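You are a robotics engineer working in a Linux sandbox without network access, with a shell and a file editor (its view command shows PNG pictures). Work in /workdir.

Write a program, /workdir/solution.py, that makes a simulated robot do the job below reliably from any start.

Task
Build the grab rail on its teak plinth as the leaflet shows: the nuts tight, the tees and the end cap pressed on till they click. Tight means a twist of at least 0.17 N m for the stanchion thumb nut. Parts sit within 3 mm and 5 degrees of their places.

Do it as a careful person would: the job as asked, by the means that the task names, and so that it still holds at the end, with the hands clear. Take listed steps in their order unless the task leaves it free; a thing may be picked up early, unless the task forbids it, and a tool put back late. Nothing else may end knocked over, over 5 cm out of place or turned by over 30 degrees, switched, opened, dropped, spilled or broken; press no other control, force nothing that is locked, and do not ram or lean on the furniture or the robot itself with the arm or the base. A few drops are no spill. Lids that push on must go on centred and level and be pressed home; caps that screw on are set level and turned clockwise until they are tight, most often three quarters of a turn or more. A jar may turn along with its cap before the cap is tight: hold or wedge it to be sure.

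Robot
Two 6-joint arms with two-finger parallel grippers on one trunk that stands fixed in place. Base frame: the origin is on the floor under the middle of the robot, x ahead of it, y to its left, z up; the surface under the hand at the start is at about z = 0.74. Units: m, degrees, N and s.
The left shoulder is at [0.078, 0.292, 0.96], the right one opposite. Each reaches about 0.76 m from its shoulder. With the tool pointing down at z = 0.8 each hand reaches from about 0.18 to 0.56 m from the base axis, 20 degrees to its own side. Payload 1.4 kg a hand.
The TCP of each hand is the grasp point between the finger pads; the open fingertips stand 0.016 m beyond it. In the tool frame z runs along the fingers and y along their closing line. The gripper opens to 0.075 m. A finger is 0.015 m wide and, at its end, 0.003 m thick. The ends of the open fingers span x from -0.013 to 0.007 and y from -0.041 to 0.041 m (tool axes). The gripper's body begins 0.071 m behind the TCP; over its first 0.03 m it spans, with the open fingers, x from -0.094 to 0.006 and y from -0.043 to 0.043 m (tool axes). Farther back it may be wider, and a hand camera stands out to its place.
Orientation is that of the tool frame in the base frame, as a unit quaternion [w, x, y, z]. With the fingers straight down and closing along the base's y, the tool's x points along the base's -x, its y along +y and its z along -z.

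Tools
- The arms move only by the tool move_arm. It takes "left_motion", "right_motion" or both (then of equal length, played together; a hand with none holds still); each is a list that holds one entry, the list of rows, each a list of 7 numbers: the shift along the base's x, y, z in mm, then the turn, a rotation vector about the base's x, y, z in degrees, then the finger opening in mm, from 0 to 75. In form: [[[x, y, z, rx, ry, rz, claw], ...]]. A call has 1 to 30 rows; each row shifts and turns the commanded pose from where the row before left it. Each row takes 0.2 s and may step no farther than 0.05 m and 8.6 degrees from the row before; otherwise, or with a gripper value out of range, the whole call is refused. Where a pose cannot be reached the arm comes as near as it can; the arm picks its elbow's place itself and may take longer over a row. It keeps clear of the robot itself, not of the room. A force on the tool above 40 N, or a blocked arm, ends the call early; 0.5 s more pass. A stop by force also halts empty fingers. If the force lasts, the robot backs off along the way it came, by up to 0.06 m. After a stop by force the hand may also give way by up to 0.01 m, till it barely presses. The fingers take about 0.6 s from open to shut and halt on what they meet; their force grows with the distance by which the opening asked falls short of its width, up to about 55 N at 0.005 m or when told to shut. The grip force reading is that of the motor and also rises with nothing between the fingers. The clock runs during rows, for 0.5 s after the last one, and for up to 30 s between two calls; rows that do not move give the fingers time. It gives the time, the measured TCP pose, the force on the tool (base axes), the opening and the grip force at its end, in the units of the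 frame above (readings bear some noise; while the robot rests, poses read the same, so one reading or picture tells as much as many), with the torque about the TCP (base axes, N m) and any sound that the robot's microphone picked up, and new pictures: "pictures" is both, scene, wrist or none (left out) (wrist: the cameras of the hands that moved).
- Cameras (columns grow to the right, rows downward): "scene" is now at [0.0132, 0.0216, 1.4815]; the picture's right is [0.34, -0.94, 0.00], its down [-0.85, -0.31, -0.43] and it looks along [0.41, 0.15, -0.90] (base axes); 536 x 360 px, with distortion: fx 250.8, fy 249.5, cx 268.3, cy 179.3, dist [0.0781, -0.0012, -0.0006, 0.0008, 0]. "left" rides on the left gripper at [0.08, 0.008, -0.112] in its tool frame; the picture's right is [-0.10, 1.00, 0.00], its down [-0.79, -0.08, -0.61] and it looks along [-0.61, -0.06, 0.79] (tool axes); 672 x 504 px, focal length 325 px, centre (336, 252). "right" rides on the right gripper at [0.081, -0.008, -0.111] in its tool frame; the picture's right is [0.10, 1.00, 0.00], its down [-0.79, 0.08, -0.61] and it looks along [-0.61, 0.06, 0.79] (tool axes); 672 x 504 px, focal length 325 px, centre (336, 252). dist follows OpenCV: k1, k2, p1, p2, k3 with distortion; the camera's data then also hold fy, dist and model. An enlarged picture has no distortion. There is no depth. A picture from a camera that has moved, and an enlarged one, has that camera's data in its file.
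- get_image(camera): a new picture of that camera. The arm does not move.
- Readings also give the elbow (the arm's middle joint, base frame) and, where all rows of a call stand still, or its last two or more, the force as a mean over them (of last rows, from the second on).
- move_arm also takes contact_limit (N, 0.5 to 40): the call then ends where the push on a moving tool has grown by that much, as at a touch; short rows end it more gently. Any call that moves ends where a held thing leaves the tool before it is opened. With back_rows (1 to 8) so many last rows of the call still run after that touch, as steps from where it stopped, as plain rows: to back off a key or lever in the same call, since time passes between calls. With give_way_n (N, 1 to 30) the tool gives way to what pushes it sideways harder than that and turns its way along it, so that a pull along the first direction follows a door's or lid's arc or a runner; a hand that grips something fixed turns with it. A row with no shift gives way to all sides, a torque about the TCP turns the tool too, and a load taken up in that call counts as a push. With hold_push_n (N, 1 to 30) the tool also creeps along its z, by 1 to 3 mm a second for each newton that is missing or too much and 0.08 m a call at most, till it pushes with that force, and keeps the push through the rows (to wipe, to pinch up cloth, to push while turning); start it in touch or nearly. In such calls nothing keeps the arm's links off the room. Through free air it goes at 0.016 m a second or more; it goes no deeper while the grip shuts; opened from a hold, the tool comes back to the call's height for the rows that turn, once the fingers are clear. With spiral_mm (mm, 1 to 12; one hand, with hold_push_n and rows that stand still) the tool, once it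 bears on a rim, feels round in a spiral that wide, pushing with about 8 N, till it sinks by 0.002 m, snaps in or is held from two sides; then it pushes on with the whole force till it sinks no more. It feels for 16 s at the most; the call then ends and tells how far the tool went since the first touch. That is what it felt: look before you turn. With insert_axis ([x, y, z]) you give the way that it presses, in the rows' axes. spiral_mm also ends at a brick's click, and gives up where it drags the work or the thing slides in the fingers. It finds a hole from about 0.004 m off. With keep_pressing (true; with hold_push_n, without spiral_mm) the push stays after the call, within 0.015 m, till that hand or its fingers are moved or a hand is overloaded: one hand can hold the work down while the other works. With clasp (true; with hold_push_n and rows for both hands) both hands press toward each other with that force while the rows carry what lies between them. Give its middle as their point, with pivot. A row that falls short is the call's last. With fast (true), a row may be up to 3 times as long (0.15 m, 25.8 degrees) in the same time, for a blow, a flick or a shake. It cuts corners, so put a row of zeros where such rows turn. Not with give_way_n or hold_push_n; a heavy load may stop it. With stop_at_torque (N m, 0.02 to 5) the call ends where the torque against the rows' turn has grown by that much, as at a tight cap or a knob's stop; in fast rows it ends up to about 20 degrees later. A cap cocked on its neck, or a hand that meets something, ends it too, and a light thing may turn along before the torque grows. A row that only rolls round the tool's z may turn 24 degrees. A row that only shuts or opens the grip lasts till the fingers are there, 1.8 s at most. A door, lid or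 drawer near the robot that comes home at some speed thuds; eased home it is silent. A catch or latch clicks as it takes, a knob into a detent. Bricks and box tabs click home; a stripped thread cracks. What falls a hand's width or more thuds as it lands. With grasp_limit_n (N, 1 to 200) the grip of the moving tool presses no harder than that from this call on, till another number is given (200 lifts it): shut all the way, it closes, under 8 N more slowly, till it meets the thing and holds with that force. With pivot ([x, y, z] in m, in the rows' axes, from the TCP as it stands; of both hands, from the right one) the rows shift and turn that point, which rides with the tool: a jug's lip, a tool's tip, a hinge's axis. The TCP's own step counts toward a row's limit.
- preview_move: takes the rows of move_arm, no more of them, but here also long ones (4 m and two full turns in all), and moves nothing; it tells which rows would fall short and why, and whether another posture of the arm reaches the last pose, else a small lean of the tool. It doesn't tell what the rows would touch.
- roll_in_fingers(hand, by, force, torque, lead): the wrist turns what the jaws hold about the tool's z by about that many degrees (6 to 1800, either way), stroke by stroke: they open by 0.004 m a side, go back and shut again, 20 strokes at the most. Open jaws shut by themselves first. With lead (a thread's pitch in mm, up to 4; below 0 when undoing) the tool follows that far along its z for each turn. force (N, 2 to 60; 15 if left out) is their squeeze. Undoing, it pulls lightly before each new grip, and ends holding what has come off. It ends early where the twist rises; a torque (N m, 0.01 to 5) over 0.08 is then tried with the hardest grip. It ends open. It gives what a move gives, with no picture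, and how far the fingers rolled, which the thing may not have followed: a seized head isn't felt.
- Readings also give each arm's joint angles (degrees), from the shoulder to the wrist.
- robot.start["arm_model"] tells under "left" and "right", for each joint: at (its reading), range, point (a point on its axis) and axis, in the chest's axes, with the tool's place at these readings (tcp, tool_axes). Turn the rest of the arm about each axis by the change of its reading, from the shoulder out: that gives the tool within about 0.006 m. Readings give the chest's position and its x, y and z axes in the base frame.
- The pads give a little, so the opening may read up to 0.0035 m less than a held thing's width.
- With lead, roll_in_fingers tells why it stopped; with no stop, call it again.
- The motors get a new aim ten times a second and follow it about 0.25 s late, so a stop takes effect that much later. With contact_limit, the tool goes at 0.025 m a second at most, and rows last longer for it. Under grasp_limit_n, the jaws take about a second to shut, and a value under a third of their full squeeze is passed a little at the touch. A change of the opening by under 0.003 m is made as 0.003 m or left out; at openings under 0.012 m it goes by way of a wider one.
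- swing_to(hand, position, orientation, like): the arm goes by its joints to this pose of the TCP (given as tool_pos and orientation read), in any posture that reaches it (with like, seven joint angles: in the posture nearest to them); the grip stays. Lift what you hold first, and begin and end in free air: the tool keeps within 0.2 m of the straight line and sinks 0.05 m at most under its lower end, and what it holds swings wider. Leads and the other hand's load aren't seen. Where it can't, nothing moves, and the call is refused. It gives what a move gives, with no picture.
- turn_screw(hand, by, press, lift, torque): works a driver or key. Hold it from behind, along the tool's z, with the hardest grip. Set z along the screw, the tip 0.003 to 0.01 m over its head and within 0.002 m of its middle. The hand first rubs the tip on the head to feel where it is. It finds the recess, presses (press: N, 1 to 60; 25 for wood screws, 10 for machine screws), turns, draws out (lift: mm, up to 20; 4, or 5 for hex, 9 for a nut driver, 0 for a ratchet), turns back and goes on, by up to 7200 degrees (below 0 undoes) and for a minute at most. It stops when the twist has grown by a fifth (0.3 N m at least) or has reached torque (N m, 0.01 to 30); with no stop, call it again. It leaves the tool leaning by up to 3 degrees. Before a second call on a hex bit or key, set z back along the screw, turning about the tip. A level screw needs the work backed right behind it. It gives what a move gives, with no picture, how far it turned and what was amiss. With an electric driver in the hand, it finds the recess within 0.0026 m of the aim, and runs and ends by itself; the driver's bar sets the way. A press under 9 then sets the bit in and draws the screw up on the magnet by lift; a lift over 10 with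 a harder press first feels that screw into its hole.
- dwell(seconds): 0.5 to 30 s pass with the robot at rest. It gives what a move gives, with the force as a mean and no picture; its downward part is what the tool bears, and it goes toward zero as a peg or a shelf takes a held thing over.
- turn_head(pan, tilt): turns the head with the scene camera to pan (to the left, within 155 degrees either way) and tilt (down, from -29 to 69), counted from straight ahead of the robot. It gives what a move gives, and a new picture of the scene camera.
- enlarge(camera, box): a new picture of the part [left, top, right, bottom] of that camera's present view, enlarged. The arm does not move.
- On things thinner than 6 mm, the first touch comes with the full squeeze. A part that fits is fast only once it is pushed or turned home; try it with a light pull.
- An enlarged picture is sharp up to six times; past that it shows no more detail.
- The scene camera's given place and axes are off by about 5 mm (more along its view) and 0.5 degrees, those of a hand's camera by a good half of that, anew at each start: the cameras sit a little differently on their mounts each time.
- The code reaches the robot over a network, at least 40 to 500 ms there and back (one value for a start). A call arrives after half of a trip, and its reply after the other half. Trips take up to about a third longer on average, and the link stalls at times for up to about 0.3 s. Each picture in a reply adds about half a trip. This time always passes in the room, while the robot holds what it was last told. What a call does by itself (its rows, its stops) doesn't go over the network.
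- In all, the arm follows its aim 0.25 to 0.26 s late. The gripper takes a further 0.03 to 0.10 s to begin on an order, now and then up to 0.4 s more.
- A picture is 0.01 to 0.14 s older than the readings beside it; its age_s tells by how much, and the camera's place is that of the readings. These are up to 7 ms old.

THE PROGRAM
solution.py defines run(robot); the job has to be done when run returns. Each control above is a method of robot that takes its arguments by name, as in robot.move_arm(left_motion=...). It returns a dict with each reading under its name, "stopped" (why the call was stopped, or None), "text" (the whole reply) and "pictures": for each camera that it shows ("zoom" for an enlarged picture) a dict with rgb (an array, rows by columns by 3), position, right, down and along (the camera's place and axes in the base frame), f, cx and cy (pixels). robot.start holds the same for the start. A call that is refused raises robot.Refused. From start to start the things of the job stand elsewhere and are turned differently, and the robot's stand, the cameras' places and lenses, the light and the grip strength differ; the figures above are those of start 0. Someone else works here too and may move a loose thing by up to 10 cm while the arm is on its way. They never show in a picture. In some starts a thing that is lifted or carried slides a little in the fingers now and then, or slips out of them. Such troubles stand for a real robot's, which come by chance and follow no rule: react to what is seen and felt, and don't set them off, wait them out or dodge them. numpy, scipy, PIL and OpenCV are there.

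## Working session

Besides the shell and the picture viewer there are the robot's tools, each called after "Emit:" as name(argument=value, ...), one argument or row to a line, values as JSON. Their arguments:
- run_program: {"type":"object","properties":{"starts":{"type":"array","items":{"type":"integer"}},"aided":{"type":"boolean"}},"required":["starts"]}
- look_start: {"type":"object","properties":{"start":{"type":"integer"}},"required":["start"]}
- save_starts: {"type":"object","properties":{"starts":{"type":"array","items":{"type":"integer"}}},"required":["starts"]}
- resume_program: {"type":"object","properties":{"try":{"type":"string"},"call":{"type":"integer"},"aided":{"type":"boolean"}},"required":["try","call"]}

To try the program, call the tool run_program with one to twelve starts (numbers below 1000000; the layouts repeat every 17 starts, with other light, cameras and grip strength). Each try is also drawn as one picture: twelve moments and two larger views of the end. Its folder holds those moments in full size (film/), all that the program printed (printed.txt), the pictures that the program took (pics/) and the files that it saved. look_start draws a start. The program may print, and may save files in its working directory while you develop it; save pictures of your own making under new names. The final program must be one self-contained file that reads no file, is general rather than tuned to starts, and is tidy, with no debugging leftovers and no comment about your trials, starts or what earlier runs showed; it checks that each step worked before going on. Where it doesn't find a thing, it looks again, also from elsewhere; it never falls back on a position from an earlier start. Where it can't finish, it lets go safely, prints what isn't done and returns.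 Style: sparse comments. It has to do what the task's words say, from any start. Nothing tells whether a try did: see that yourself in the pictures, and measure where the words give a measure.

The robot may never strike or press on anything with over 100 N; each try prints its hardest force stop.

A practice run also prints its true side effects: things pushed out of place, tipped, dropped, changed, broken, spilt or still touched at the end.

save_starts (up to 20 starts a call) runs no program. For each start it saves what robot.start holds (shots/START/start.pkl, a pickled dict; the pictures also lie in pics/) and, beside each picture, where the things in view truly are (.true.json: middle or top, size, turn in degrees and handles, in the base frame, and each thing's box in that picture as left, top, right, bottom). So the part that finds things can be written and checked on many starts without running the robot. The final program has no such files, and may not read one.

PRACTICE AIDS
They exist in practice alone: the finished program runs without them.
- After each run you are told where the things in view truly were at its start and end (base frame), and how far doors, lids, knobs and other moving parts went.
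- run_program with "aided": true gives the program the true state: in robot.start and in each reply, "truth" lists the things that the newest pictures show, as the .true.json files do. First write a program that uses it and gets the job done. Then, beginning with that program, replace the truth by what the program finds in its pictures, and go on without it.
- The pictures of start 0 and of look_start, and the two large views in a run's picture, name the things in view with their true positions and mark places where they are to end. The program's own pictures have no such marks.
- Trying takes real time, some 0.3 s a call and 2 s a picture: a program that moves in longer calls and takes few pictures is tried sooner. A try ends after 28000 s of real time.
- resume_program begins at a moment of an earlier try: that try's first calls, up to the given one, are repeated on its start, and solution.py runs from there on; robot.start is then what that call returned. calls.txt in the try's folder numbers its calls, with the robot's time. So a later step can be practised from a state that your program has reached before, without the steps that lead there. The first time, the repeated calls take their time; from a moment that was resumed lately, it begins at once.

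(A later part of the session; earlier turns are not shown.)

```bash
cd /workdir; cat src/k_rail.py src/m_run.py
```

```text
# The tube's place is given by the y (mm) of its head's shoulder on the plinth.
TUBE_LENGTH, TUBE_HOME, CAP_HOME, CAP_DEPTH = 260, 120, -123, 17
TUBE_AT_TEE, TUBE_IN_GRIP, TUBE_BEARS_GRIP, TUBE_AT_LAST_TEE, TUBE_THROUGH = (y + TUBE_LENGTH for y in (120, 60, -45, -80, -100))
GRIP_ENDS = box((0,), (-76, 76), (0,))
GRIP_SEARCH = [(0, 0), (0, 3.5), (0, -3.5), (3.5, 2), (-3.5, 2), (3.5, -2), (-3.5, -2), (0, 7), (0, -7)]


def on_rail(y):
    return shift(0, y * MM, RAIL_HEIGHT * MM)


class Rail(Stanchions):
    def tube_place(self):
        self.world.settle()
        return (inv(self.world.plinth.pose) @ self.world.one('tube').pose)[1, 3] / MM

    def in_line(self, arm, y):
        """The seat, in line with the tees and at that place, that is nearest to how a hand holds the tube or the grip."""
        R = (inv(self.world.plinth.pose) @ arm.tool() @ arm.load.grip)[:3, :3]
        return on_rail(y) @ pose(R=rot(np.cross(R[:, 1], EY) * np.sign(R[1, 1])) @ R)

    def tube_tool(self, y):
        """The pose of the left tool that holds the tube in the tees at that place."""
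        return moved(self.tool_for(self.left, self.in_line(self.left, y)), self.left.drift)

    def face_tee(self, slant):
        """Turns the right hand's camera on the left tee, looking about so many degrees from above."""
        world, eye, views = self.world, self.right, []
        for swing, pitch, y, distance in itertools.product(range(0, 81, 20), range(-30, 41, 10), (130, 90), (0.19, 0.23, 0.27)):
            R = turn(EZ, swing) @ pointing(EY, pitch)
            sight = R[:3, :3] @ eye.mount[:3, :3] @ (0, -0.35, 0.94)
            cost = abs(math.degrees(math.atan2(sight[0], -sight[2])) - slant) / 10 + 3 * abs(sight[1]) + 15 * distance + (130 - y) / 50
            views.append((cost, (world.plinth.pose @ on_rail(y))[:3, 3], pose(R=world.plinth.pose[:3, :3]) @ R, 0.37, distance))
        eye.claw = 75
        if not self.take_view(eye, views, world.obstacles(eye)):
            raise Failed('no place from which to watch the tube')

    def watch_tube(self, arm):
        self.check_load(arm)
        view = self.look(self.right)
        if not self.sight.plinth(self.right, view, learn=False):
            raise Missing('the plinth is not where it was')
        close = self.look(self.right, (self.world.plinth.pose @ on_rail(140))[:3, 3], 58 * MM)
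        close.pose = view.pose
        if not self.sight.watched(arm, close):
            raise Missing('the tube is not in the fingers as it should be')

    def start_tube(self):
        """Puts the tube's tip into the left tee, while the right hand watches."""
        arm, seat = self.bring('tube', turns(on_rail(TUBE_AT_TEE), EY, range(-40, 41, 10)), EY, 28, 35, [self.left])
        arm.drift = np.zeros(6)
        for _ in range(4):
            for slant in (55, 0, 55):
                self.face_tee(slant)
                self.watch_tube(arm)
            self.line_up(arm, seat, EY, 14, box((0,), (-TUBE_LENGTH, 40 - TUBE_LENGTH), (0,)), self.watch_tube)
            self.shove(TUBE_AT_TEE + 2)
            if self.shove(TUBE_AT_TEE - 13) > TUBE_AT_TEE - 7:
                self.wiggle(arm, self.tube_tool(TUBE_AT_TEE - 4), EY, 5 * MM)
            if self.shove(TUBE_AT_TEE - 18) < TUBE_AT_TEE - 9:
                return self.shove(TUBE_AT_TEE - 28)
            self.glide(arm, self.tube_tool(TUBE_AT_TEE + 22), 5)
        raise Failed('the tube does not go into the left tee')

    def shove(self, y):
        """Pushes the tube on toward that place; gives the place that it got to."""
        self.advance(self.left, self.tube_tool(y))
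        note('shove', '%.0f %.1f' % (y, self.tube_place()), gap(self.tube_tool(y), self.left.tool()) / UNITS, self.left.force, self.right.force)
        return self.tube_place()

    def bring_grip(self, take=True):
        seats = [seat for end in turns(on_rail(0), EZ, (0, 180)) for seat in turns(end, EY, range(-40, 41, 10))]
        return self.bring('grip', seats, EZ, 55, 50, [self.right], take)

    def hold_grip(self):
        """Holds the leather grip between the tees."""
        arm, seat = self.bring_grip()
        self.measure(arm)
        self.line_up(arm, seat, EZ, 37, GRIP_ENDS, within=1.5 * MM)
        self.advance(arm, self.tool_for(arm, seat, (0, 0, 6)))
        self.measure(arm)
        self.steady_grip(0, 0)

    def grip_error(self, offset=(0, 0, 0)):
        """How far (mm) the ends of the grip in the right hand are from their places, shifted by an offset."""
        arm = self.right
        self.measure(arm)
        error = (apply(inv(self.world.plinth.pose) @ arm.load.pose, GRIP_ENDS) - apply(self.in_line(arm, 0), GRIP_ENDS)) / MM - offset
        note('grip', offset, error.ravel(), arm.force)
        return np.abs(error).max()

    def steady_grip(self, x, z):
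        """Holds the grip so many mm off the line of the tees, with the joints eased so that they do not creep on."""
        arm, seat = self.right, self.in_line(self.right, 0)
        for attempt in range(5):
            self.run_up(arm, self.tool_for(arm, seat, (x, 0, z)), -EZ, True)
            self.play({arm: arm.q[None]})
            if self.grip_error((x, 0, z)) < 1 + attempt ** 2 / 5:
                return
        raise Failed('the grip does not go between the tees')

    def enter_grip(self):
        """Pushes the tube's tip into the grip; where it meets the rim, the grip is held a little elsewhere."""
        for x, z in GRIP_SEARCH[1:] + GRIP_SEARCH[:1]:
            if self.feed(TUBE_IN_GRIP, tries=1):
                if self.grip_error() < 11:
                    return
                self.shove(TUBE_AT_TEE - 28)
            else:
                self.shove(self.tube_place() + 10)
            self.steady_grip(x, z)
        raise Failed('the tube does not go into the grip')

    def stroke_end(self, tool, width, start):
        """How far the tube can be pushed from a place by a tool that has that pose in the tube's frame."""
        arm, world, tube = self.left, self.world, self.world.all('tube')
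        places = np.r_[np.arange(start, TUBE_HOME, -8), TUBE_HOME]
        q = arm.solve(np.array([world.plinth.pose @ on_rail(y) @ tool for y in places]))
        good = arm.room(q) > 3
        for rows, alone in ((places > TUBE_THROUGH - 10, False), (places <= TUBE_THROUGH - 10, True)):
            if (rows & good).any():
                good[rows & good] = world.clearance(arm, q[rows & good], width, world.obstacles(arm, tube, alone), most=8 * MM) > 2.5 * MM
        return places[max(0, np.argmin(np.r_[good, False]) - 1)]

    def retake_tube(self):
        """Pinches the tube, which lies in the tees, where it can be pushed farthest; by its head if that gets it home."""
        arm, world, tube = self.left, self.world, self.world.one('tube')
        place, obstacles, options = self.tube_place(), world.obstacles(arm, [tube]), []
        for (y, width), side, pitch, roll in itertools.product(((9, 29), (12, 29), (-22, 22), (-45, 22), (-70, 22)), SIDES,
                                                               range(-45, 46, 15), range(-30, 31, 15)):
            tool = shift(y=y * MM) @ turn(EY, roll) @ turn(EZ, side * 90) @ pointing(EY, pitch) @ shift(MM, 0, (-3 if y < 10 else -8) * MM)
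            options.append(Grasp(tool, width, abs(pitch) / 30 + abs(roll) / 20 + (9 - y) / 5 * (y < 9) + (y > 9)))
        best, farthest = None, place - 15 if place > TUBE_HOME + 15 else math.inf
        for grasp in sorted(options, key=lambda grasp: grasp.cost):
            T = world.plinth.pose @ on_rail(place) @ grasp.tool
            q = arm.solve(np.array([T, drawn_back(T, 45 * MM)]))
            if arm.room(q).min() > 4 and world.clearance(arm, q, grasp.opening, obstacles, most=8 * MM).min() > 3 * MM:
                end = self.stroke_end(grasp.tool, grasp.width, place)
                if end < farthest - 10 or end == TUBE_HOME:
                    best, farthest = grasp, end
                if end == TUBE_HOME:
                    break
        if not best:
            raise Failed('no way to push the tube on')
        note('retake', best.tool[:3, 3] / MM, best.tool[:3, 2], best.tool[:3, 0], farthest)
        arm.claw = best.opening
        self.travel(arm, arm.solve(drawn_back(world.plinth.pose @ on_rail(place) @ best.tool, 45 * MM)))
        self.sight.plinth(arm, self.look(arm))
        if not self.sight.in_tees(self.look(arm, tube.pose[:3, 3], 50 * MM), tube):
            raise Missing('the tube is not where it was')
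        T = tube.pose @ best.tool
        self.run_up(arm, drawn_back(T, 25 * MM), T[:3, 2])
        self.run_up(arm, drawn_back(T, 25 * MM), T[:3, 2], again=True)
        self.advance(arm, T)
        self.set_claw(arm, 0)
        if abs(arm.width + 1 - best.width) > 4:
            raise Missing('the fingers did not close on the tube')
        arm.load, tube.grip, tube.seat = tube, inv(arm.tool()) @ tube.pose, None
        tube.grip[1, 3] = inv(best.tool)[1, 3]
        arm.lag, arm.drift, arm.busy = np.zeros(6), np.zeros(6), True
        self.balance_tube()
        if place > TUBE_AT_LAST_TEE:
            self.shove(self.shove(self.tube_place()))
        return farthest

    def leave_tube(self):
        """Lets go of the tube; while most of it is outside, it tips in the left tee."""
        tube, place = self.left.load, self.tube_place()
        self.advance(self.left, self.tube_tool(place))
        self.release(self.left)
        self.left.busy = False
        tube.seat = on_rail(100) @ turn(EX, -np.interp(place, (235, 275, 320), (0, 1.5, 4.5))) @ shift(y=(place - 100) * MM)
        self.withdraw(self.left)

    def balance_tube(self):
        """Has the left hand bear so much that the tube does not tip in the left tee."""
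        arm, place = self.left, self.tube_place()
        moment = arm.load.kind.weight * (place - 212) - 45 * (self.right.load is None)
        arm.weight = moment / (place + inv(arm.load.grip)[1, 3] / MM - 100) if place > TUBE_AT_LAST_TEE - 10 else 0.0
        arm.weight_at = np.zeros(3)

    def give_way(self, y):
        """Moves the line of the push to where the tees have drawn the hand, for a tube that is held askew jams."""
        arm, aim, way = self.left, self.tube_tool(y), self.world.plinth.pose[:3, 1]
        J = arm.jacobian(arm.q, aim[:3, 3])
        error, bend = gap(aim, arm.tool()), J @ (J[:3].T @ way / STIFFNESS)
        error -= bend * (error[:3] @ way) / (bend[:3] @ way)
        most = np.array([6, 0, 6, 2, 0, 2]) * UNITS
        arm.drift = np.clip(arm.drift + 0.7 * error, -most, most)

    def free_grip(self):
        if self.right.load:
            self.right.busy = False
            self.let_go(self.right, on_rail(0))
            self.park(self.right)

    def feed(self, goal, tries=7):
        """Pushes the tube on in short steps, waggling it where it snags; False if it does not get there."""
        snags, aim = [], self.tube_place()
        while (place := self.tube_place()) > goal + 3:
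            hard = aim < place - 9
            aim = max(aim - 11, place - 18, goal - max(0, place - aim))
            self.balance_tube()
            reached = self.shove(aim)
            if reached < TUBE_IN_GRIP + 4 and abs(reached - TUBE_AT_LAST_TEE) > 9:
                self.give_way(aim)
            if hard and reached > place - 2:
                snags, aim = [snag for snag in snags if snag < place + 12] + [place], place - 4
                if len(snags) == tries:
                    return False
                self.shove(place + 2)
                if place < TUBE_BEARS_GRIP:
                    self.free_grip()
                    self.balance_tube()
                if self.right.load and len(snags) % 2:
                    self.wiggle(self.right, self.tool_for(self.right, self.in_line(self.right, 0)), EY, 3 * MM)
                else:
                    tee = self.world.plinth.pose @ on_rail(100)
                    self.wiggle(self.left, self.tube_tool(place), tee[:3, 1], (2.5 + 0.6 * len(snags)) * DEG, tee[:3, 3], 2.5 + len(snags) / 2)
        return True

    def thread_tube(self):
        """Pushes the tube through the left tee, the grip and the right tee, till its head is home."""
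        left, right = self.arms
        if self.world.one('tube').seat is None:
            self.bring_grip(take=False)
            self.start_tube()
            left.busy = True
            try:
                self.attempt(self.hold_grip, tries=3)
                self.enter_grip()
            except Exception:
                left.busy = False
                if self.holds(left):
                    self.regain_step(left)
                    self.glide(left, self.tube_tool(TUBE_AT_TEE + 5), 5)
                raise
            right.busy = True
        while True:
            if left.load:
                tool = inv(self.world.plinth.pose @ on_rail(self.tube_place())) @ self.tube_tool(self.tube_place())
                end = self.stroke_end(tool, left.width, self.tube_place())
            else:
                end = self.retake_tube()
            through = self.feed(max(end, TUBE_THROUGH))
            if through and end <= TUBE_THROUGH:
                self.free_grip()
                through = self.feed(max(end, TUBE_HOME + 8))
            if not through:
                raise Failed('the tube does not go through')
            if end == TUBE_HOME:
                return self.seat_tube()
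            self.leave_tube()

    def seat_tube(self):
        """Pushes on till the head stops at the left tee, and takes that for its place."""
        for y in (TUBE_HOME - 4, TUBE_HOME - 14):
            self.shove(y)
        error = self.tube_place() - TUBE_HOME
        if abs(error) > 8:
            raise Failed('the tube does not go home')
        self.left.load.grip = self.left.load.grip @ shift(y=-error * MM)
        self.shove(TUBE_HOME - 4)

    def back_tube(self):
        """Has the left hand hold the tube's head against the left tee."""
        if not self.left.load:
            self.park(self.right)
            self.retake_tube()
            self.seat_tube()

    def set_cap(self):
        """Presses the cap on while the left hand backs the tube's head."""
        if any(thing.name == 'cap' for thing in self.world.mounted()):
            return
        seats = turns(on_rail(CAP_HOME) @ turn(EX, 90), EZ, range(0, 360, 10))
        if not self.left.load:
            self.bring('cap', seats, -EY, CAP_DEPTH + 20, 62, [self.right], False)
        self.back_tube()
        arm, seat = self.bring('cap', seats, -EY, CAP_DEPTH + 20, 62, [self.right])
        self.enter(arm, seat, -EY, CAP_DEPTH, 6, np.zeros((1, 3)))
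        self.advance(arm, self.tool_for(arm, seat, (0, -4, 0)), 2.5)
        way = self.world.plinth.pose[:3, 1]
        if not self.press({arm: self.tool_for(arm, seat, (0, -2, 0)), self.left: self.tube_tool(TUBE_HOME)}, {arm: 42 * way, self.left: -44 * way}):
            raise Failed('the cap does not click')
        self.let_go(arm, seat)

    def inspect(self):
        """A close view of the rail from the head, placed by the plinth."""
        self.park(self.right)
        region = apply(self.world.plinth.pose, box((-80, 80), (-160, 160), (0, 130)))
        view = scene_views(self.robot, 5, [region])[1][0]
        if not self.sight.plinth(None, view, learn=False):
            raise Missing('the plinth is not where it was')
        return view

    def centre_grip(self):
        """Slides the grip along the tube to the middle between the tees."""
        world, arm, grip = self.world, self.right, self.world.one('grip')
        for tries in range(6):
            offset = self.sight.grip_offset(self.inspect())
            if offset is None:
                raise Missing('the grip is not to be seen between the tees')
            if abs(offset) < 0.7 + 0.15 * tries:
                return
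            self.back_tube()
            move = self.moves(grip, grip.pose, [(grip.pose, 0)], [arm], lift=10 * MM * EZ)
            if not move:
                raise Failed('the grip is out of reach')
            arm.claw = move.grasp.opening
            self.travel(arm, arm.solve(drawn_back(grip.pose @ move.grasp.tool, 45 * MM)))
            self.measure(arm)
            T, way = grip.pose @ move.grasp.tool, -np.sign(offset) * world.plinth.pose[:3, 1]
            self.glide(arm, T, 8)
            for again in (False, True):
                self.run_up(arm, T, way, again)
            self.set_claw(arm, 0, grip.kind.squeeze)
            goal = shift(*(abs(offset) * MM * way)) @ arm.tool()
            for _ in range(4):
                self.advance(arm, goal, 1)
                note('nudge', gap(arm.tool(), goal)[:3] / MM, arm.force)
                if gap(arm.tool(), goal)[:3] @ way < 0.4 * MM:
                    break
            self.set_claw(arm, move.grasp.opening)
            self.withdraw(arm)
        raise Failed('the grip does not stay in the middle')

    def finish(self):
        """Centres the grip, takes both hands away and looks at the result."""
        self.centre_grip()
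        if self.left.load:
            self.leave_tube()
        self.park(self.left)
        view, tube = self.inspect(), self.world.one('tube')
        tube.seat = on_rail(TUBE_HOME)
        offset, cap = self.sight.grip_offset(view), self.sight.seated(view, self.world.one('cap'), box((0,), (0, 3, -3), (0,)) / MM)
        note('RESULT', offset, cap is not None and cap[:3, 3] / MM)
        if offset is None or abs(offset) > 1.6:
            raise Failed('the grip has slid off the middle')
        if cap is None or abs(cap[1, 3] / MM - CAP_HOME) > 2:
            self.back_tube()
            raise Failed('the tube and its cap are not home')

    def recover(self):
        left = self.left
        if left.busy and not self.holds(left):
            self.world.one('tube').seat = on_rail(self.tube_place()) if self.tube_place() < TUBE_IN_GRIP + 8 else None
            left.busy = False
        if left.busy and self.tube_place() < TUBE_IN_GRIP + 8:
            if not left.in_step:
                self.regain_step(left)
            self.leave_tube()
        super().recover()


# ---------------------------------------------------------------- the whole job

class Job(Rail):
    def steps(self):
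        sides = {1: 'left', -1: 'right'}
        return ([('finding the parts', self.begin), ('making room', self.make_room)]
                + [(f'the {sides[side]} {name}', self.lay, name, side) for name in ('pad', 'stanchion') for side in SIDES]
                + [(f'nut {k + 1}', self.fasten, stud) for k, stud in enumerate(box((50, -50), (100, -100), (0,))[[0, 2, 1, 3]])]
                + [(f'the {sides[side]} tee', self.set_tee, side) for side in SIDES]
                + [('the grip and the tube', self.thread_tube), ('the end cap', self.set_cap), ('centring the grip', self.finish)])

    def begin(self):
        self.survey()
        for arm in self.arms:
            self.calibrate(arm)
        self.world.skew = (self.world.plinth.middle - self.plinth_from_head) * (1, 1, 0)
        self.survey()

    def give_up(self):
        """Lays down what the hands hold and takes them away."""
        for step, *what in [(self.free_grip,)] * self.right.busy + [(self.recover,)] * 2 + [(self.park, arm) for arm in self.arms]:
            try:
                step(*what)
            except Exception as trouble:
                print('While letting go:', trouble)

    def build(self, first=0):
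        steps = self.steps()
        for k, (name, *step) in enumerate(steps[first:], first):
            try:
                self.attempt(*step)
            except Exception as trouble:
                print(f'Stopped at {name}: {trouble}. Not done:', ', '.join(step[0] for step in steps[k:]))
                return self.give_up()
            checkpoint(self, k + 1)
        print('The grab rail is built.')


def run(robot):
    job = Job(robot)
    job.wake()
    job.build()
```

```bash
cd /workdir; cat src/f_sight.py src/f_survey.py
```

```text
# ---------------------------------------------------------------- seeing with the hands

def spread(shift_mm, height_mm, tilt_deg, turn_deg):
    return np.array([shift_mm * MM, shift_mm * MM, height_mm * MM, tilt_deg * DEG, tilt_deg * DEG, turn_deg * DEG])


def level_frame(T, shape):
    """A frame in a thing's middle with the base's axes."""
    return pose(apply(T, shape.middle))


def turned(T, shape, degrees):
    middle = level_frame(T, shape)
    return middle @ turn(EZ, degrees) @ inv(middle) @ T


def resting(kind, T):
    """The way of lying that is nearest to a pose, and the period of its turn."""
    return max(kind.rests, key=lambda rest: rest[0][2, :3] @ T[2, :3])


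def laid(shape, rest, place, angles):
    """Poses of a thing that lies in a way with its middle over a place, turned by these angles."""
    return [pose(place) @ turn(EZ, angle) @ shift(*-apply(rest, shape.middle)[:2]) @ rest for angle in angles]


def lowest(shape, T):
    return apply(T, shape.points)[:, 2].min()


def settled(kind, T):
    """The pose into which a thing falls that is set down a little tipped."""
    rest = resting(kind, T)[0]
    R = rot(np.cross(T[:3, :3] @ rest[2, :3], EZ)) @ T[:3, :3]
    corner = min(kind.shape.points, key=lambda point: T[2, :3] @ point)
    return pose(apply(T, corner) - R @ corner, R) if T[2, :3] @ rest[2, :3] < 0.9999 else T


def ringed(view, T):
    """Whether the top of a nut that seems to stand upright shows the ring of its collar."""
    rings = np.array([circle(radius, 14) for radius in np.arange(5.4, 10.3, 0.4)])
    grey = np.log(view.sample(view.project(apply(inv(view.pose) @ T, rings))).mean(-1) + 20)
    note('   ringed', '%.3f' % np.median(np.abs(np.diff(grey, 2, axis=0)).max(0)))
    return np.median(np.abs(np.diff(grey, 2, axis=0)).max(0)) > 0.17


def fullest(fits):
    """The fit with the most edge points found and the fewest missed; the first where they are about equal."""
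    return max(fits, key=lambda fit: fit.count * (1.5 - 0.5 / max(fit.share, 0.1)) + (fit is fits[0]))


class Calibrator:
    """A Kalman filter over both arms' calibration and the plinth's place, fed with views of the plinth."""

    def __init__(self, arms):
        self.arms, self.views = arms, {arm: 0 for arm in arms}
        self.place = np.zeros(3)
        self.covariance = np.diag(np.r_[CALIBRATION_SPREAD, CALIBRATION_SPREAD, 0, 0, 0] ** 2)

    def forget_place(self, T, shift_mm, turn_deg):
        self.place = np.r_[T[:2, 3], heading(T[:3, 0]) * DEG]
        self.covariance[-3:], self.covariance[:, -3:] = 0, 0
        self.loosen(shift_mm, turn_deg)

    def loosen(self, shift_mm, turn_deg):
        self.covariance[-3:, -3:] += np.diag(np.array([shift_mm * MM, shift_mm * MM, turn_deg * DEG]) ** 2)

    def update(self, arm, fit, fingers=False):
        """Takes in a view of the plinth, or of the hand's own fingers; gives their most likely pose in that camera."""
        size = len(CALIBRATION)
        own = np.r_[np.arange(size) + size * self.arms.index(arm), -3, -2, -1]
        prior = np.r_[self.arms[0].calibration, self.arms[1].calibration, self.place]

        def error(x):
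            seen = inv(arm.camera_mount(x[:size])) if fingers else inv(arm.camera(x[:size])) @ pose((*x[-3:-1], TABLE), rot(EZ * x[-1]))
            E = inv(fit.seen) @ seen
            return np.r_[E[:3, 3], rotvec(E[:3, :3])]

        state = prior
        for _ in range(3 if self.views[arm] < 3 else 1):
            e = error(state[own])
            H = np.zeros((6, len(prior)))
            H[:, own] = np.array([(error(state[own] + d) - e) / 1e-5 for d in np.eye(len(own)) * 1e-5]).T
            joints = H[:, own[:6]]
            noise = fit.covariance + joints @ joints.T * (0.08 * DEG) ** 2 + np.diag(spread(0.4, 0.4, 0.12, 0.08) ** 2)
            surprise = -e - H @ (prior - state)
            if self.views[arm] >= 3 and surprise @ np.linalg.solve(H @ self.covariance @ H.T + noise, surprise) > 30:
                self.loosen(50, 20)
                noise = 4 * noise
            total = H @ self.covariance @ H.T + noise
            gain = np.linalg.solve(total, H @ self.covariance).T
            state = prior + gain @ surprise
        self.covariance = self.covariance - gain @ H @ self.covariance
        self.arms[0].calibration, self.arms[1].calibration, self.place = state[:size], state[size:-3], state[-3:]
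        self.views[arm] += not fingers
        return fit.seen @ twist(-fit.covariance @ np.linalg.solve(total, surprise))

    def plinth(self):
        return pose((*self.place[:2], TABLE), rot(EZ * self.place[2]))


class Sight:
    """Measures things in the hand cameras' pictures."""

    def __init__(self, body, world):
        self.body, self.world, self.calibrator = body, world, Calibrator(body.arms)

    def blockers(self, skip):
        self.world.settle()
        found = [(thing.shape, thing.pose, (-0.5 if thing.name in ('plinth', 'rest') or thing.seat is not None else 1.5) * MM)
                 for thing in self.world.things if thing not in skip]
        for arm in self.body.arms:
            found += [(shape, arm.tool() @ T, 2 * MM) for shape, T in hand_parts(arm, arm.width)[:3]]
        return found + [(ROBOT_PLATE, FLAT, 5 * MM)]

    def fingers(self, arm, view):
        """Learns how the camera sits on the hand."""
        parts = [(shape, shift(y=side * arm.width / 2 * MM)) for shape, side in zip(FINGER_LOOKS, SIDES)]
        fit = fullest([Fit(view, arm.tool(), parts, spread(7, 7, 1.2, 1.2), reaches) for reaches in ((2.5, 1.5, 1), (8, 5, 2.5, 1.5, 1))])
        if fit.share > 0.5:
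            self.calibrator.update(arm, fit, fingers=True)
            view.pose = arm.camera()
        note('   fingers', fit.share, arm.calibration[15:21] / UNITS)

    def plinth(self, arm, view, reach=25 * MM, learn=True):
        """Measures the plinth with all that is mounted on it, searching within reach if it is not where it was.

        Unless it is to learn from it, it only places the view by the plinth."""
        plinth, mounted = self.world.plinth, self.world.mounted()
        blockers, frame = self.blockers([plinth, *mounted]), self.calibrator.plinth()
        parts = [(PLINTH, FLAT)] + [(thing.shape, thing.seat) for thing in mounted]
        rough = self.calibrator.views.get(arm, 0) < 3
        spreads = spread(15, 10, 3, 4) if rough else spread(6, 2.5, 0.6, 2)
        fit = None if rough else Fit(view, frame, parts, spreads, (5, 3, 1.5, 1), blockers)
        if rough or fit.share < 0.62:
            frame = slide(view, assembled(parts), [frame @ turn(EZ, a) for a in np.arange(-5, 6, 2.5)], reach, blockers)[0][1]
            other = Fit(view, frame, parts, spreads, (25, 16, 10, 6, 4, 2.5, 1.5, 1) if rough else (8, 4, 2.5, 1.5, 1), blockers)
            fit = other if rough or other.share > fit.share else fit
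        if fit.share < (0.42 if fit.count > 120 else 0.5) or fit.count < 30:
            return False
        if not learn:
            view.pose = plinth.pose @ inv(fit.seen)
            return True
        seen = self.calibrator.update(arm, fit)
        view.pose = arm.camera()
        plinth.pose = view.pose @ seen
        self.world.settle()
        return True

    def locate(self, view, thing, shapes, poses, reach, spreads):
        """Searches for a thing in its looks within reach of these poses; gives the share of its outline that shows, and its pose."""
        blockers, fits = self.blockers([thing]), []
        for shape in shapes:
            for _, T in slide(view, shape, poses, reach, blockers)[:2] + [(0, poses[0])]:
                frame = level_frame(T, shape)
                fit = Fit(view, frame, [(shape, inv(frame) @ T)], spreads, (3, 2, 1.2, 0.8, 0.5), blockers)
                fits.append((fit.share * (fit.count > 12), fit.pose @ inv(frame) @ T))
        return max(fits, key=lambda item: item[0])

    def loose(self, view, thing, reach, anyhow=False):
        """Measures a thing that lies about where it is thought to; anyhow, it may have been turned or tipped."""
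        shape, now, floor = thing.shape, resting(thing.kind, thing.pose), self.world.floor(thing.middle)
        shapes = dict(nut=(NUT, PALE_NUT), tee=(TEE, THIN_TEE), tube=TUBE_LOOKS).get(thing.name, [shape])
        step, found = min(10, 2.5 * MM / shape.radius / DEG), []
        for rest, period in [now] + [way for way in self.world.ways(thing.kind) if anyhow and way is not now]:
            if found:
                poses = laid(shape, rest, (*thing.middle[:2], floor), np.arange(0, period + 1e-6, step))
            else:
                count = int(min(5 if not anyhow else 180 if shape.radius < SMALL else 20, period / 2) / step)
                poses = [turned(thing.pose, shape, step * k) for k in sorted(range(-count, count + 1), key=abs)]
            share, T = self.locate(view, thing, shapes, poses, reach, spread(4, 1.5, 0.4, 6 if period else 1e-3))
            doubt = 0.04 * len(found[:1]) + 0.3 * (shape is NUT and T[2, 2] > 0.9 and self.world.upset and ringed(view, T))
            found.append((share - doubt, T))
        note('   ways', thing.name, [round(share, 2) for share, _ in found])
        share, T = max(found, key=lambda item: item[0])
        if share < 0.38:
            return False
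        # What looks smaller than it is would seem to lie under the top.
        ray = apply(T, shape.middle) - view.pose[:3, 3]
        T = shift(*ray / ray[2] * max(0, floor - 1.3 * MM - lowest(shape, T))) @ T
        # The tube's ends hardly show from so near.
        thing.pose = T @ shift(y=(inv(T) @ thing.pose)[1, 3] * (thing.name == 'tube'))
        return True

    def seated(self, view, thing, offsets=((0, 0, 0),)):
        """Measures a mounted thing, trying these offsets (mm) from its seat; gives its pose on the plinth, or None."""
        shape, blockers, plinth = thing.shape, self.blockers([thing]), self.world.plinth.pose
        fits = []
        for offset in offsets:
            T = plinth @ shift(*np.multiply(offset, MM)) @ thing.seat
            frame = level_frame(T, shape)
            fit = Fit(view, frame, [(shape, inv(frame) @ T)], spread(0.8, 2, 1, 1e-3 if thing.name == 'nut' else 3), (2.5, 1.5, 0.8, 0.4), blockers)
            fits.append((fit.share, fit.count, inv(plinth) @ fit.pose @ inv(frame) @ T))
        share, count, T = max(fits, key=lambda item: item[0])
        return T if share > 0.5 and count > 8 else None

    def held(self, arm, view):
        """Measures how a thing sits in the fingers, where it may have slid or turned. The tube only shows that from the side."""
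        thing, tool = arm.load, arm.tool()
        if thing.name == 'tube':
            return True
        frame, blockers = tool @ shift(z=6 * MM), self.blockers([thing])
        part = [(thing.shape, inv(frame) @ tool @ thing.grip)]
        small = thing.shape.radius < 30 * MM
        spreads = np.array([3 * MM, 1.5 * MM, 1.5 * MM, 0.7 * DEG, (1 if small else 2.5) * DEG, (0.5 if small else 2) * DEG])
        fit = Fit(view, frame, part, spreads, (3, 1.5, 0.8, 0.4), blockers)
        if (kept := fit.share) < thing.share - 0.06:
            slips = [shift(x * MM, 0, z * MM) @ turn(EY, tip) for x, z, tip in itertools.product((-5, 0, 5), (0, 5, 10), (0, -9, 9))]
            for slip in slips[::3] if small else slips:
                other = Fit(view, frame @ slip, part, spreads * (1, 1, 2, 1, 2, 2), (6, 4, 2.5, 1.5, 0.8, 0.4), blockers)
                fit = other if other.share > max(fit.share + 0.03, kept + 0.1) and other.count > 0.7 * fit.count else fit
                if fit.share > thing.share:
                    break
        if fit.share < 0.5 or fit.count < 8:
            return False
        thing.grip, thing.share = inv(tool) @ fit.pose @ part[0][1], fit.share
        self.world.settle()
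        return True

    def watched(self, arm, view):
        """Measures the tip of the tube in one hand against the left tee, in an enlarged picture of the other.

        From above it tells how far to the side the tip is; from the side, how high and how far on."""
        tube, tee = arm.load, max(self.world.all('tee'), key=lambda tee: tee.pose[1, 3])
        fit = Fit(view, tee.pose, [(TEE, FLAT)], spread(0.7, 0.7, 0.3, 1.5), (3, 1.5, 0.8, 0.4), self.blockers([tee]))
        if fit.share > 0.5:
            view.pose = shift(*gap(fit.pose, tee.pose)[:3]) @ view.pose
        frame, blockers = pose(apply(tube.pose, (0, -240 * MM, 0)), self.world.plinth.pose[:3, :3]), self.blockers([tube])
        seat, eye = inv(frame) @ tube.pose, apply(inv(frame), view.pose[:3, 3])

        def best(shape, starts, spreads):
            return fullest([Fit(view, start, [(shape, seat)], np.maximum(spreads, 0.01) * UNITS, (3, 1.5, 0.8, 0.4), blockers) for start in starts])

        if abs(eye[0]) < 0.5 * eye[2]:
            fit = best(TUBE, [frame @ shift(x * MM) for x in (0, -3, 3, -6, 6, -9, 9)], (3, 0, 1, 0, 0, 0.4))
        else:
            fit = best(TUBE, [frame], (0, 0, 3, 2, 0, 0))
            if fit.share < 0.62:
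                tips = [shift(y=130 * MM) @ turn(EX, tip) @ shift(y=-130 * MM) for tip in np.arange(-12, 12.1, 1.5)]
                fit = best(TUBE, [frame @ tip for tip in tips], (0, 0, 3, 2, 0, 0))
            tip = best(TUBE_TIP, [fit.pose @ seat @ shift(y=y * MM) @ inv(seat) for y in sorted(range(-24, 25, 4), key=abs)], (0, 3, 1, 0, 0, 0))
            fit = best(TUBE, [tip.pose if tip.share > 0.4 else fit.pose], (0, 2, 2, 1, 0, 0))
        if fit.share < 0.42 or fit.count < 15:
            return False
        tube.grip = inv(arm.tool()) @ fit.pose @ seat
        self.world.settle()
        return True

    def in_tees(self, view, tube):
        """Measures where the head of the tube lies that is in the tees."""
        share, T = self.locate(view, tube, [TUBE_HEAD], [turned(tube.pose, TUBE_HEAD, yaw) for yaw in (0, -3, 3)], 22 * MM, spread(4, 2.5, 0.4, 1))
        if share > 0.4:
            tube.pose, tube.seat = T, inv(self.world.plinth.pose) @ T
        return share > 0.4

    def grip_offset(self, view):
        """How far (mm) the leather's middle lies from that between the tees; None if its two ends do not show."""
        rail, along = inv(view.pose) @ self.world.plinth.pose @ shift(z=RAIL_HEIGHT * MM), np.arange(-92, 92.1, 0.25)
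        toward = inv(rail)[:3, 3] * (1, 0, 1)
        lines = np.array([rot(EY * a * DEG) @ toward * 16 / norm(toward) + np.outer(along, EY) for a in range(-20, 21, 5)])
        red, green, _ = view.sample(view.project(apply(rail, lines * MM))).mean(0).T + 8
        warmth = np.log(red / green)
        leather, steel = np.median(warmth[np.abs(along) < 70]), np.median(warmth[np.abs(along) > 83])
        bare = along[(warmth < (leather + steel) / 2) & (np.abs(along) > 66)]
        ends = np.array([bare[bare < 0].max(initial=-99), bare[bare > 0].min(initial=99)])
        note('grip ends', ends, '%.2f %.2f' % (leather, steel))
        return ends.mean() if leather > steel + 0.1 and abs(ends[1] - ends[0] - 152) < 4 else None


# ---------------------------------------------------------------- seeing with the head

AREA = np.array([[0.14, -0.53], [0.92, 0.55]])
TILES = [box(x, y, (TABLE / MM,)) for x in ((130, 450), (440, 930)) for y in ((-540, -170), (-190, 200), (180, 560))]
# For each sort: how many there are, its colour, the width of its stoutest part (mm) and the least area that shows (mm2).
LOOKS = {'pad': (2, 'dark', 33, 1500), 'stanchion': (2, 'grey', 23, 1800), 'tube': (1, 'grey', 13, 2600), 'grip': (1, 'warm', 23, 2000),
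         'nut': (4, 'gold', 11, 150), 'tee': (2, 'grey', 13, 600), 'cap': (1, 'dark', 17, 400)}


def disc(size):
    return cv2.getStructuringElement(cv2.MORPH_ELLIPSE, (size, size))


def blobs(mask, close, open_, least):
    """The patches of a mask as lists of pixels, largest first."""
    mask = cv2.morphologyEx(mask.astype(np.uint8), cv2.MORPH_CLOSE, disc(close))
    _, labels, stats, _ = cv2.connectedComponentsWithStats(cv2.morphologyEx(mask, cv2.MORPH_OPEN, disc(open_)))
    return [np.nonzero(labels == k) for k in 1 + np.argsort(-stats[1:, 4]) if stats[k, 4] >= least]


def scene_views(robot, pan, regions):
    """The scene camera's whole picture, and enlarged ones that show these sets of points."""
    whole, views = View(robot.turn_head(pan=pan, tilt=58)['pictures']['scene']), []
    for points in regions:
        uv = np.clip(whole.project(apply(inv(whole.pose), points)), 0, whole.size)
        views.append(View(robot.enlarge(camera='scene', box=[*map(int, uv.min(0)), *map(math.ceil, uv.max(0))])['pictures']['zoom']))
    return whole, views


class Survey:
    """Finds the table, the things on it and what else is in the way, in pictures of the scene camera."""

    def __init__(self, whole, views, world):
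        for view in views:
            uv = np.stack(np.meshgrid(np.arange(0, view.size[0], 8), np.arange(0, view.size[1], 8)), -1)
            view.rgb *= np.median((whole.sample((uv - view.centre) / view.f * whole.f + whole.centre) + 3) / (view.sample(uv) + 3), (0, 1))
        self.true_up(views)
        self.top = top = overhead(views, *AREA, TABLE + 10 * MM)
        self.eye, self.things, self.world = top.pose[:3, 3], [], world
        self.hidden = [(ROBOT_PLATE, FLAT, 3 * MM)] + [(shape, T, 5 * MM) for arm in world.arms for shape, T, _ in world.arm_shapes(arm, arm.q, arm.claw)]
        self.hidden += [(arm.load.shape, arm.load.pose, 5 * MM) for arm in world.arms if arm.load]
        self.open = top.valid.copy()
        for shape, T, _ in self.hidden:
            self.open &= ~self.cover(shape, T, 4 if shape is ROBOT_PLATE else 8)
        self.sort_colours()
        self.corner = self.find_corner()
        x, y = np.moveaxis(top.places[..., :2] - self.corner, -1, 0)
        self.open &= (x > -12 * MM) & (y < 12 * MM) & (x < 0.69)
        self.find_plinth(world.mounted())
        self.find_leaflet()
        self.find_parts('tube')
        self.find_parts('grip')
        self.find_rest()
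        for name in ('pad', 'stanchion', 'nut', 'tee', 'cap'):
            self.find_parts(name)
        self.open &= (x > 12 * MM) & (y < -12 * MM)
        self.clutter = [self.prism(patch) for patch in blobs(self.open & ~self.colour['table'], 9, 13, 500) if self.has_edges(patch)]

    @staticmethod
    def true_up(views):
        """Turns the camera so that the dark plate of the robot itself shows where it is."""
        front, half, height = ROBOT_PLATE.high
        top = overhead(views, (front - 0.025, -half - 0.025), (front + 0.02, half + 0.025), height)
        grey = np.log(cv2.GaussianBlur(top.rgb, (0, 0), 1).mean(-1) + 20)
        ahead = np.median([np.diff(np.median(band, 0))[5:].argmax() + 5.5 - 25 for band in np.array_split(grey[130:-130], 9)])
        sides = [np.diff(np.median(strip[:45, 3:12], 1)).argmin() + 0.5 - 25 for strip in (grey, grey[::-1])]
        eye, edge = top.pose[:3, 3], np.array([front, 0, height])
        seen = edge + np.array([ahead, (sides[1] - sides[0]) / 2 if abs(sum(sides)) < 12 else 0, 0]) * MM - eye
        for view in views:
            view.pose[:3, :3] = rot(np.cross(seen, edge - eye) / norm(seen) ** 2) @ view.pose[:3, :3]

    def cover(self, shape, T, grow=3):
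        """The pixels that a shape covers, grown by so many."""
        mask = np.zeros(self.top.valid.shape, np.uint8)
        for solid in shape.solids:
            uv = self.top.project(apply(inv(self.top.pose) @ T, solid.points))
            hull = cv2.convexHull(np.clip(uv, -5000, 5000).round().astype(np.int32))
            cv2.fillConvexPoly(mask, hull, 1)
            cv2.polylines(mask, [hull], True, 1, 2 * grow + 1)
        return mask > 0

    def sort_colours(self):
        """Colours are judged against that of the green table top."""
        red, green, blue = np.moveaxis(np.log(cv2.GaussianBlur(self.top.rgb, (0, 0), 1.2) + 8), -1, 0)
        tint = np.stack([red - green, blue - green, green])
        pallor = (tint[0] + np.maximum(tint[1], np.median(tint[1]) - 0.15))
        low, high = np.percentile(pallor[self.open], (6, 22))
        u, v, w = tint - np.median(tint[:, self.open & (pallor > low) & (pallor < high)], 1)[:, None, None]
        grey = (u + v > 0.11) & (u > 0.03) & (u < 0.27) & (v > -0.02) & (v < 0.24)
        gold = (v < -0.2 - 0.6 * u) & (u > 0.05)
        gold |= (cv2.dilate(cv2.erode(np.uint8(gold), disc(3)), disc(41)) > 0) & (u > 0.05) & (u < 0.25) & (v < 0.12) & (w > 0.1)
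        self.colour = dict(table=np.hypot(u, v) < 0.075, grey=grey, dark=grey & (w < -0.5), white=grey & (w > -0.1), gold=gold,
                           warm=(u > 0.35) & ~gold, wood=(u > 0.23) & ~gold)

    def find_corner(self):
        """The table's near left corner; where the robot hides the near edge, the far one tells."""
        table = cv2.erode(np.uint8(self.colour['table'] & self.open), disc(5))
        if table.sum() < 50000:
            raise Missing('the table is not to be seen')
        near, far = self.on_level((0, np.flatnonzero(table.sum(0) > 120)[[0, -1]]), TABLE)[:, 0] + (3 * MM, 2 * MM)
        left = self.on_level((np.flatnonzero(table.sum(1) > 120)[:1], 0), TABLE)[0, 1] + 2 * MM
        return np.array([near if near > 0.205 or far > 0.9 else far - 0.715, left])

    def on_level(self, pixels, height):
        rays = self.top.places[pixels] - self.eye
        return self.eye + rays * (height - self.eye[2]) / rays[:, 2:]

    def match(self, shape, poses, reach):
        """The best of these poses of a shape, slid and fitted to the picture, with the share of its outline that shows."""
        blockers = self.hidden + [(thing.shape, thing.pose, -0.5 * MM) for thing in self.things]
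        fits = []
        for _, T in slide(self.top, shape, poses, reach, blockers)[:3]:
            frame = level_frame(T, shape)
            fit = Fit(self.top, frame, [(shape, inv(frame) @ T)], spread(4, 4, 0.01, 6), (5, 3, 2, 1.5), blockers)
            ray = fit.pose[:3, 3] - self.eye
            fits.append((fit.share, shift(*ray * (frame - fit.pose)[2, 3] / ray[2]) @ fit.pose @ inv(frame) @ T))
        return max(fits, key=lambda item: item[0])

    def shoulder(self, T):
        """How much the tube's look changes along it where the shoulder of its head would be."""
        uv = self.top.project(apply(inv(self.top.pose) @ T, box(np.arange(-14, 15), (-5, -3.5, 3.5, 5), (0,))))
        return np.abs(np.einsum('ijk,j', np.log(self.top.sample(uv.reshape(-1, 4, 2)) + 8), (-1, -1, 1, 1))).mean()

    def keep(self, name, T):
        if name == 'tube' and T[2, 3] < TABLE + 0.06:
            note('   part', 'head', [self.shoulder(X) for X in (T, turned(T, TUBE, 180))])
            T = max(T, turned(T, TUBE, 180), key=lambda T: self.shoulder(T) * (1 + 0.15 * T[1, 1]))
        self.things.append(Thing(name, T))
        self.open &= ~self.cover(KINDS[name].shape, T, 7 if name == 'leaflet' else 3)

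    def find_plinth(self, mounted):
        patches = blobs(self.colour['warm'] & self.open, 7, 45, 4000)
        for patch in sorted(patches, key=lambda patch: patch[1].mean())[:2]:
            middle = self.on_level(patch, TABLE + PLINTH_TOP * MM).mean(0)
            share, T = self.match(assembled([(PLINTH, FLAT)] + [(thing.shape, thing.seat) for thing in mounted]),
                                  [pose((*middle[:2], TABLE)) @ turn(EZ, a) for a in range(-40, 41, 2)], 55 * MM)
            note('   part', 'plinth', [share])
            if share > 0.3:
                self.keep('plinth', T)
                for thing in mounted:
                    self.keep(thing.name, T @ thing.seat)
                    self.things[-1].seat = thing.seat
                # Things may also lie on the plinth.
                free = self.cover(Shape([Solid(box((-68, 68), (-136, 136), (22, 23)))]), T, 0) & (~self.colour['wood'] | self.colour['gold'])
                for shape, seat in [(Shape(PLINTH.solids[1:]), FLAT), (ROBOT_PLATE, inv(T))] + [(thing.shape, thing.seat) for thing in mounted]:
                    free &= ~self.cover(shape, T @ seat, 4)
                self.open |= free
                return
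        raise Missing('the plinth is not to be seen')

    def find_leaflet(self):
        for patch in blobs(self.colour['white'] & self.open, 25, 31, 20000)[:1]:
            P = self.on_level(patch, TABLE)
            corner = P[np.argmin(P[:, 0] - 0.6 * P[:, 1])]
            share, T = self.match(LEAFLET, [pose(corner) @ turn(EZ, a) @ shift(0.096, -0.21) for a in np.arange(-21, 22, 1.5)], 30 * MM)
            if share > 0.4:
                self.keep('leaflet', T)

    def find_rest(self):
        wood = self.colour['wood'] & self.open
        cradled = [thing for thing in self.things if thing.name in ('tube', 'grip') and 20 * MM < thing.pose[2, 3] - TABLE < 32 * MM]
        for thing in cradled:
            wood |= self.cover(thing.shape, thing.pose)
        for patch in blobs(wood, 21, 45, 5000)[:1]:
            share, T = self.match(REST, [pose(self.on_level(patch, TABLE).mean(0)) @ turn(EZ, a) for a in range(-40, 41, 2)], 35 * MM)
            across = [apply(inv(T), thing.middle)[0] for thing in cradled]
            if share > 0.35:
                self.keep('rest', T @ shift(np.mean([x - np.sign(x) * 29 * MM for x in across if 14 * MM < abs(x) < 44 * MM] or 0)))

    def support(self, name, patch):
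        """The height of what a thing lies on: the plinth, the wooden rest or the table."""
        x, y, _ = np.abs(apply(inv(self.things[0].pose), self.on_level(patch, TABLE + 30 * MM).mean(0)))
        if x < 72 * MM and y < 140 * MM:
            return TABLE + PLINTH_TOP * MM
        beside = np.zeros(self.open.shape, np.uint8)
        beside[patch] = 1
        beside = (cv2.dilate(beside, disc(25)) > beside) & self.open
        if name in ('tube', 'grip') and self.colour['wood'][beside].mean() > 0.2:
            return TABLE + (11.5 if name == 'tube' else 13) * MM
        return TABLE

    def find_parts(self, name):
        kind, (count, colour, width, least) = KINDS[name], LOOKS[name]
        for again in (False, True):
            found, width = [], 13 if again and name == 'stanchion' else width
            if sum(thing.name == name for thing in self.things) < count:
                for patch in blobs(self.colour[colour] & self.open, 9 if colour == 'grey' else 5, width, least)[:10]:
                    found += self.try_patch(kind, patch)
            if found: note('   part', name, sorted(round(f[0], 2) for f in found)[::-1])
            found = [T for score, T in sorted(found, key=lambda item: -item[0]) if score > 0.25]
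            for T in found:
                same = [thing for thing in self.things if thing.name == name]
                if len(same) < count and all(norm(thing.middle - apply(T, kind.shape.middle)) > 22 * MM for thing in same):
                    self.keep(name, T)

    def try_patch(self, kind, patch):
        """Scores and poses of a thing that may account for a patch, one for each way it can lie."""
        shape, P = kind.shape, self.on_level(patch, TABLE + 15 * MM)
        extent = np.linalg.norm(P - P.mean(0), axis=1).max()
        if not 0.4 * shape.radius < extent < 2.5 * shape.radius + 40 * MM or P[:, 1].mean() < self.corner[1] - 0.9:
            return []
        floor, step, groups, found = self.support(kind.name, patch), min(12, 4 * MM / shape.radius / DEG), [], []
        reach = min(60 * MM, 8 * MM + max(0.35 * shape.radius, extent - 0.6 * shape.radius))
        mask, lengthwise = self.colour[LOOKS[kind.name][1]] & self.open, np.linalg.svd(P - P.mean(0), full_matrices=False)[2][0]
        for rest, period in kind.usual if kind.name == 'nut' else self.world.ways(kind):
            height = apply(rest, shape.middle)[2]
            poses = laid(shape, rest, self.on_level(patch, floor + height).mean(0) - height * EZ, np.arange(0, period + 1e-6, step))
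            groups += [[T for T in poses if side * T[:3, 1] @ lengthwise > 0.98] for side in SIDES] if shape is TUBE else [poses]
        for poses in groups:
            share, T = self.match(PALE_NUT if shape is NUT else shape, poses, reach)
            filled = self.filled(shape, T, mask) * (self.filled(TUBE_HEAD, T, mask) if shape is TUBE else 1)
            found.append((share * filled * (1 - mask[self.cover(shape, T, 7) & ~self.cover(shape, T, 2)].mean()) ** 2, T))
        return found

    def filled(self, shape, T, mask):
        inside = self.cover(shape, T, 0) & ~self.cover(ROBOT_PLATE, FLAT)
        return (mask[inside].sum() + (~self.colour['table'] & self.open)[inside].sum()) / (2 * inside.sum() + 1)

    def has_edges(self, patch):
        """Glare on the table has none."""
        mask = np.zeros(self.open.shape, np.uint8)
        mask[patch] = 1
        border = (mask > cv2.erode(mask, disc(3))) & (cv2.erode(np.uint8(self.open), disc(13)) > 0)
        slope = np.hypot(*np.gradient(np.log(cv2.GaussianBlur(self.top.rgb, (0, 0), 1.2) + 8), axis=(0, 1))).max(-1)
        return not border.any() or np.median(cv2.dilate(np.float32(slope * self.open), disc(11))[border]) > 0.035

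    def prism(self, patch):
        """An unknown thing as an obstacle; one that is large and white is taken for a tall card."""
        P = self.on_level(patch, TABLE + 15 * MM)[:, :2]
        hull = cv2.convexHull(P.astype(np.float32))[:, 0]
        tall = self.colour['white'][patch].sum() > 5000 and P[:, 0].max() > self.corner[0] + 0.45
        return Shape([Solid([(*point, TABLE + z) for point in cv2.approxPolyDP(hull, 2 * MM, True)[:, 0] for z in (0, 0.27 if tall else 0.04)])])
```

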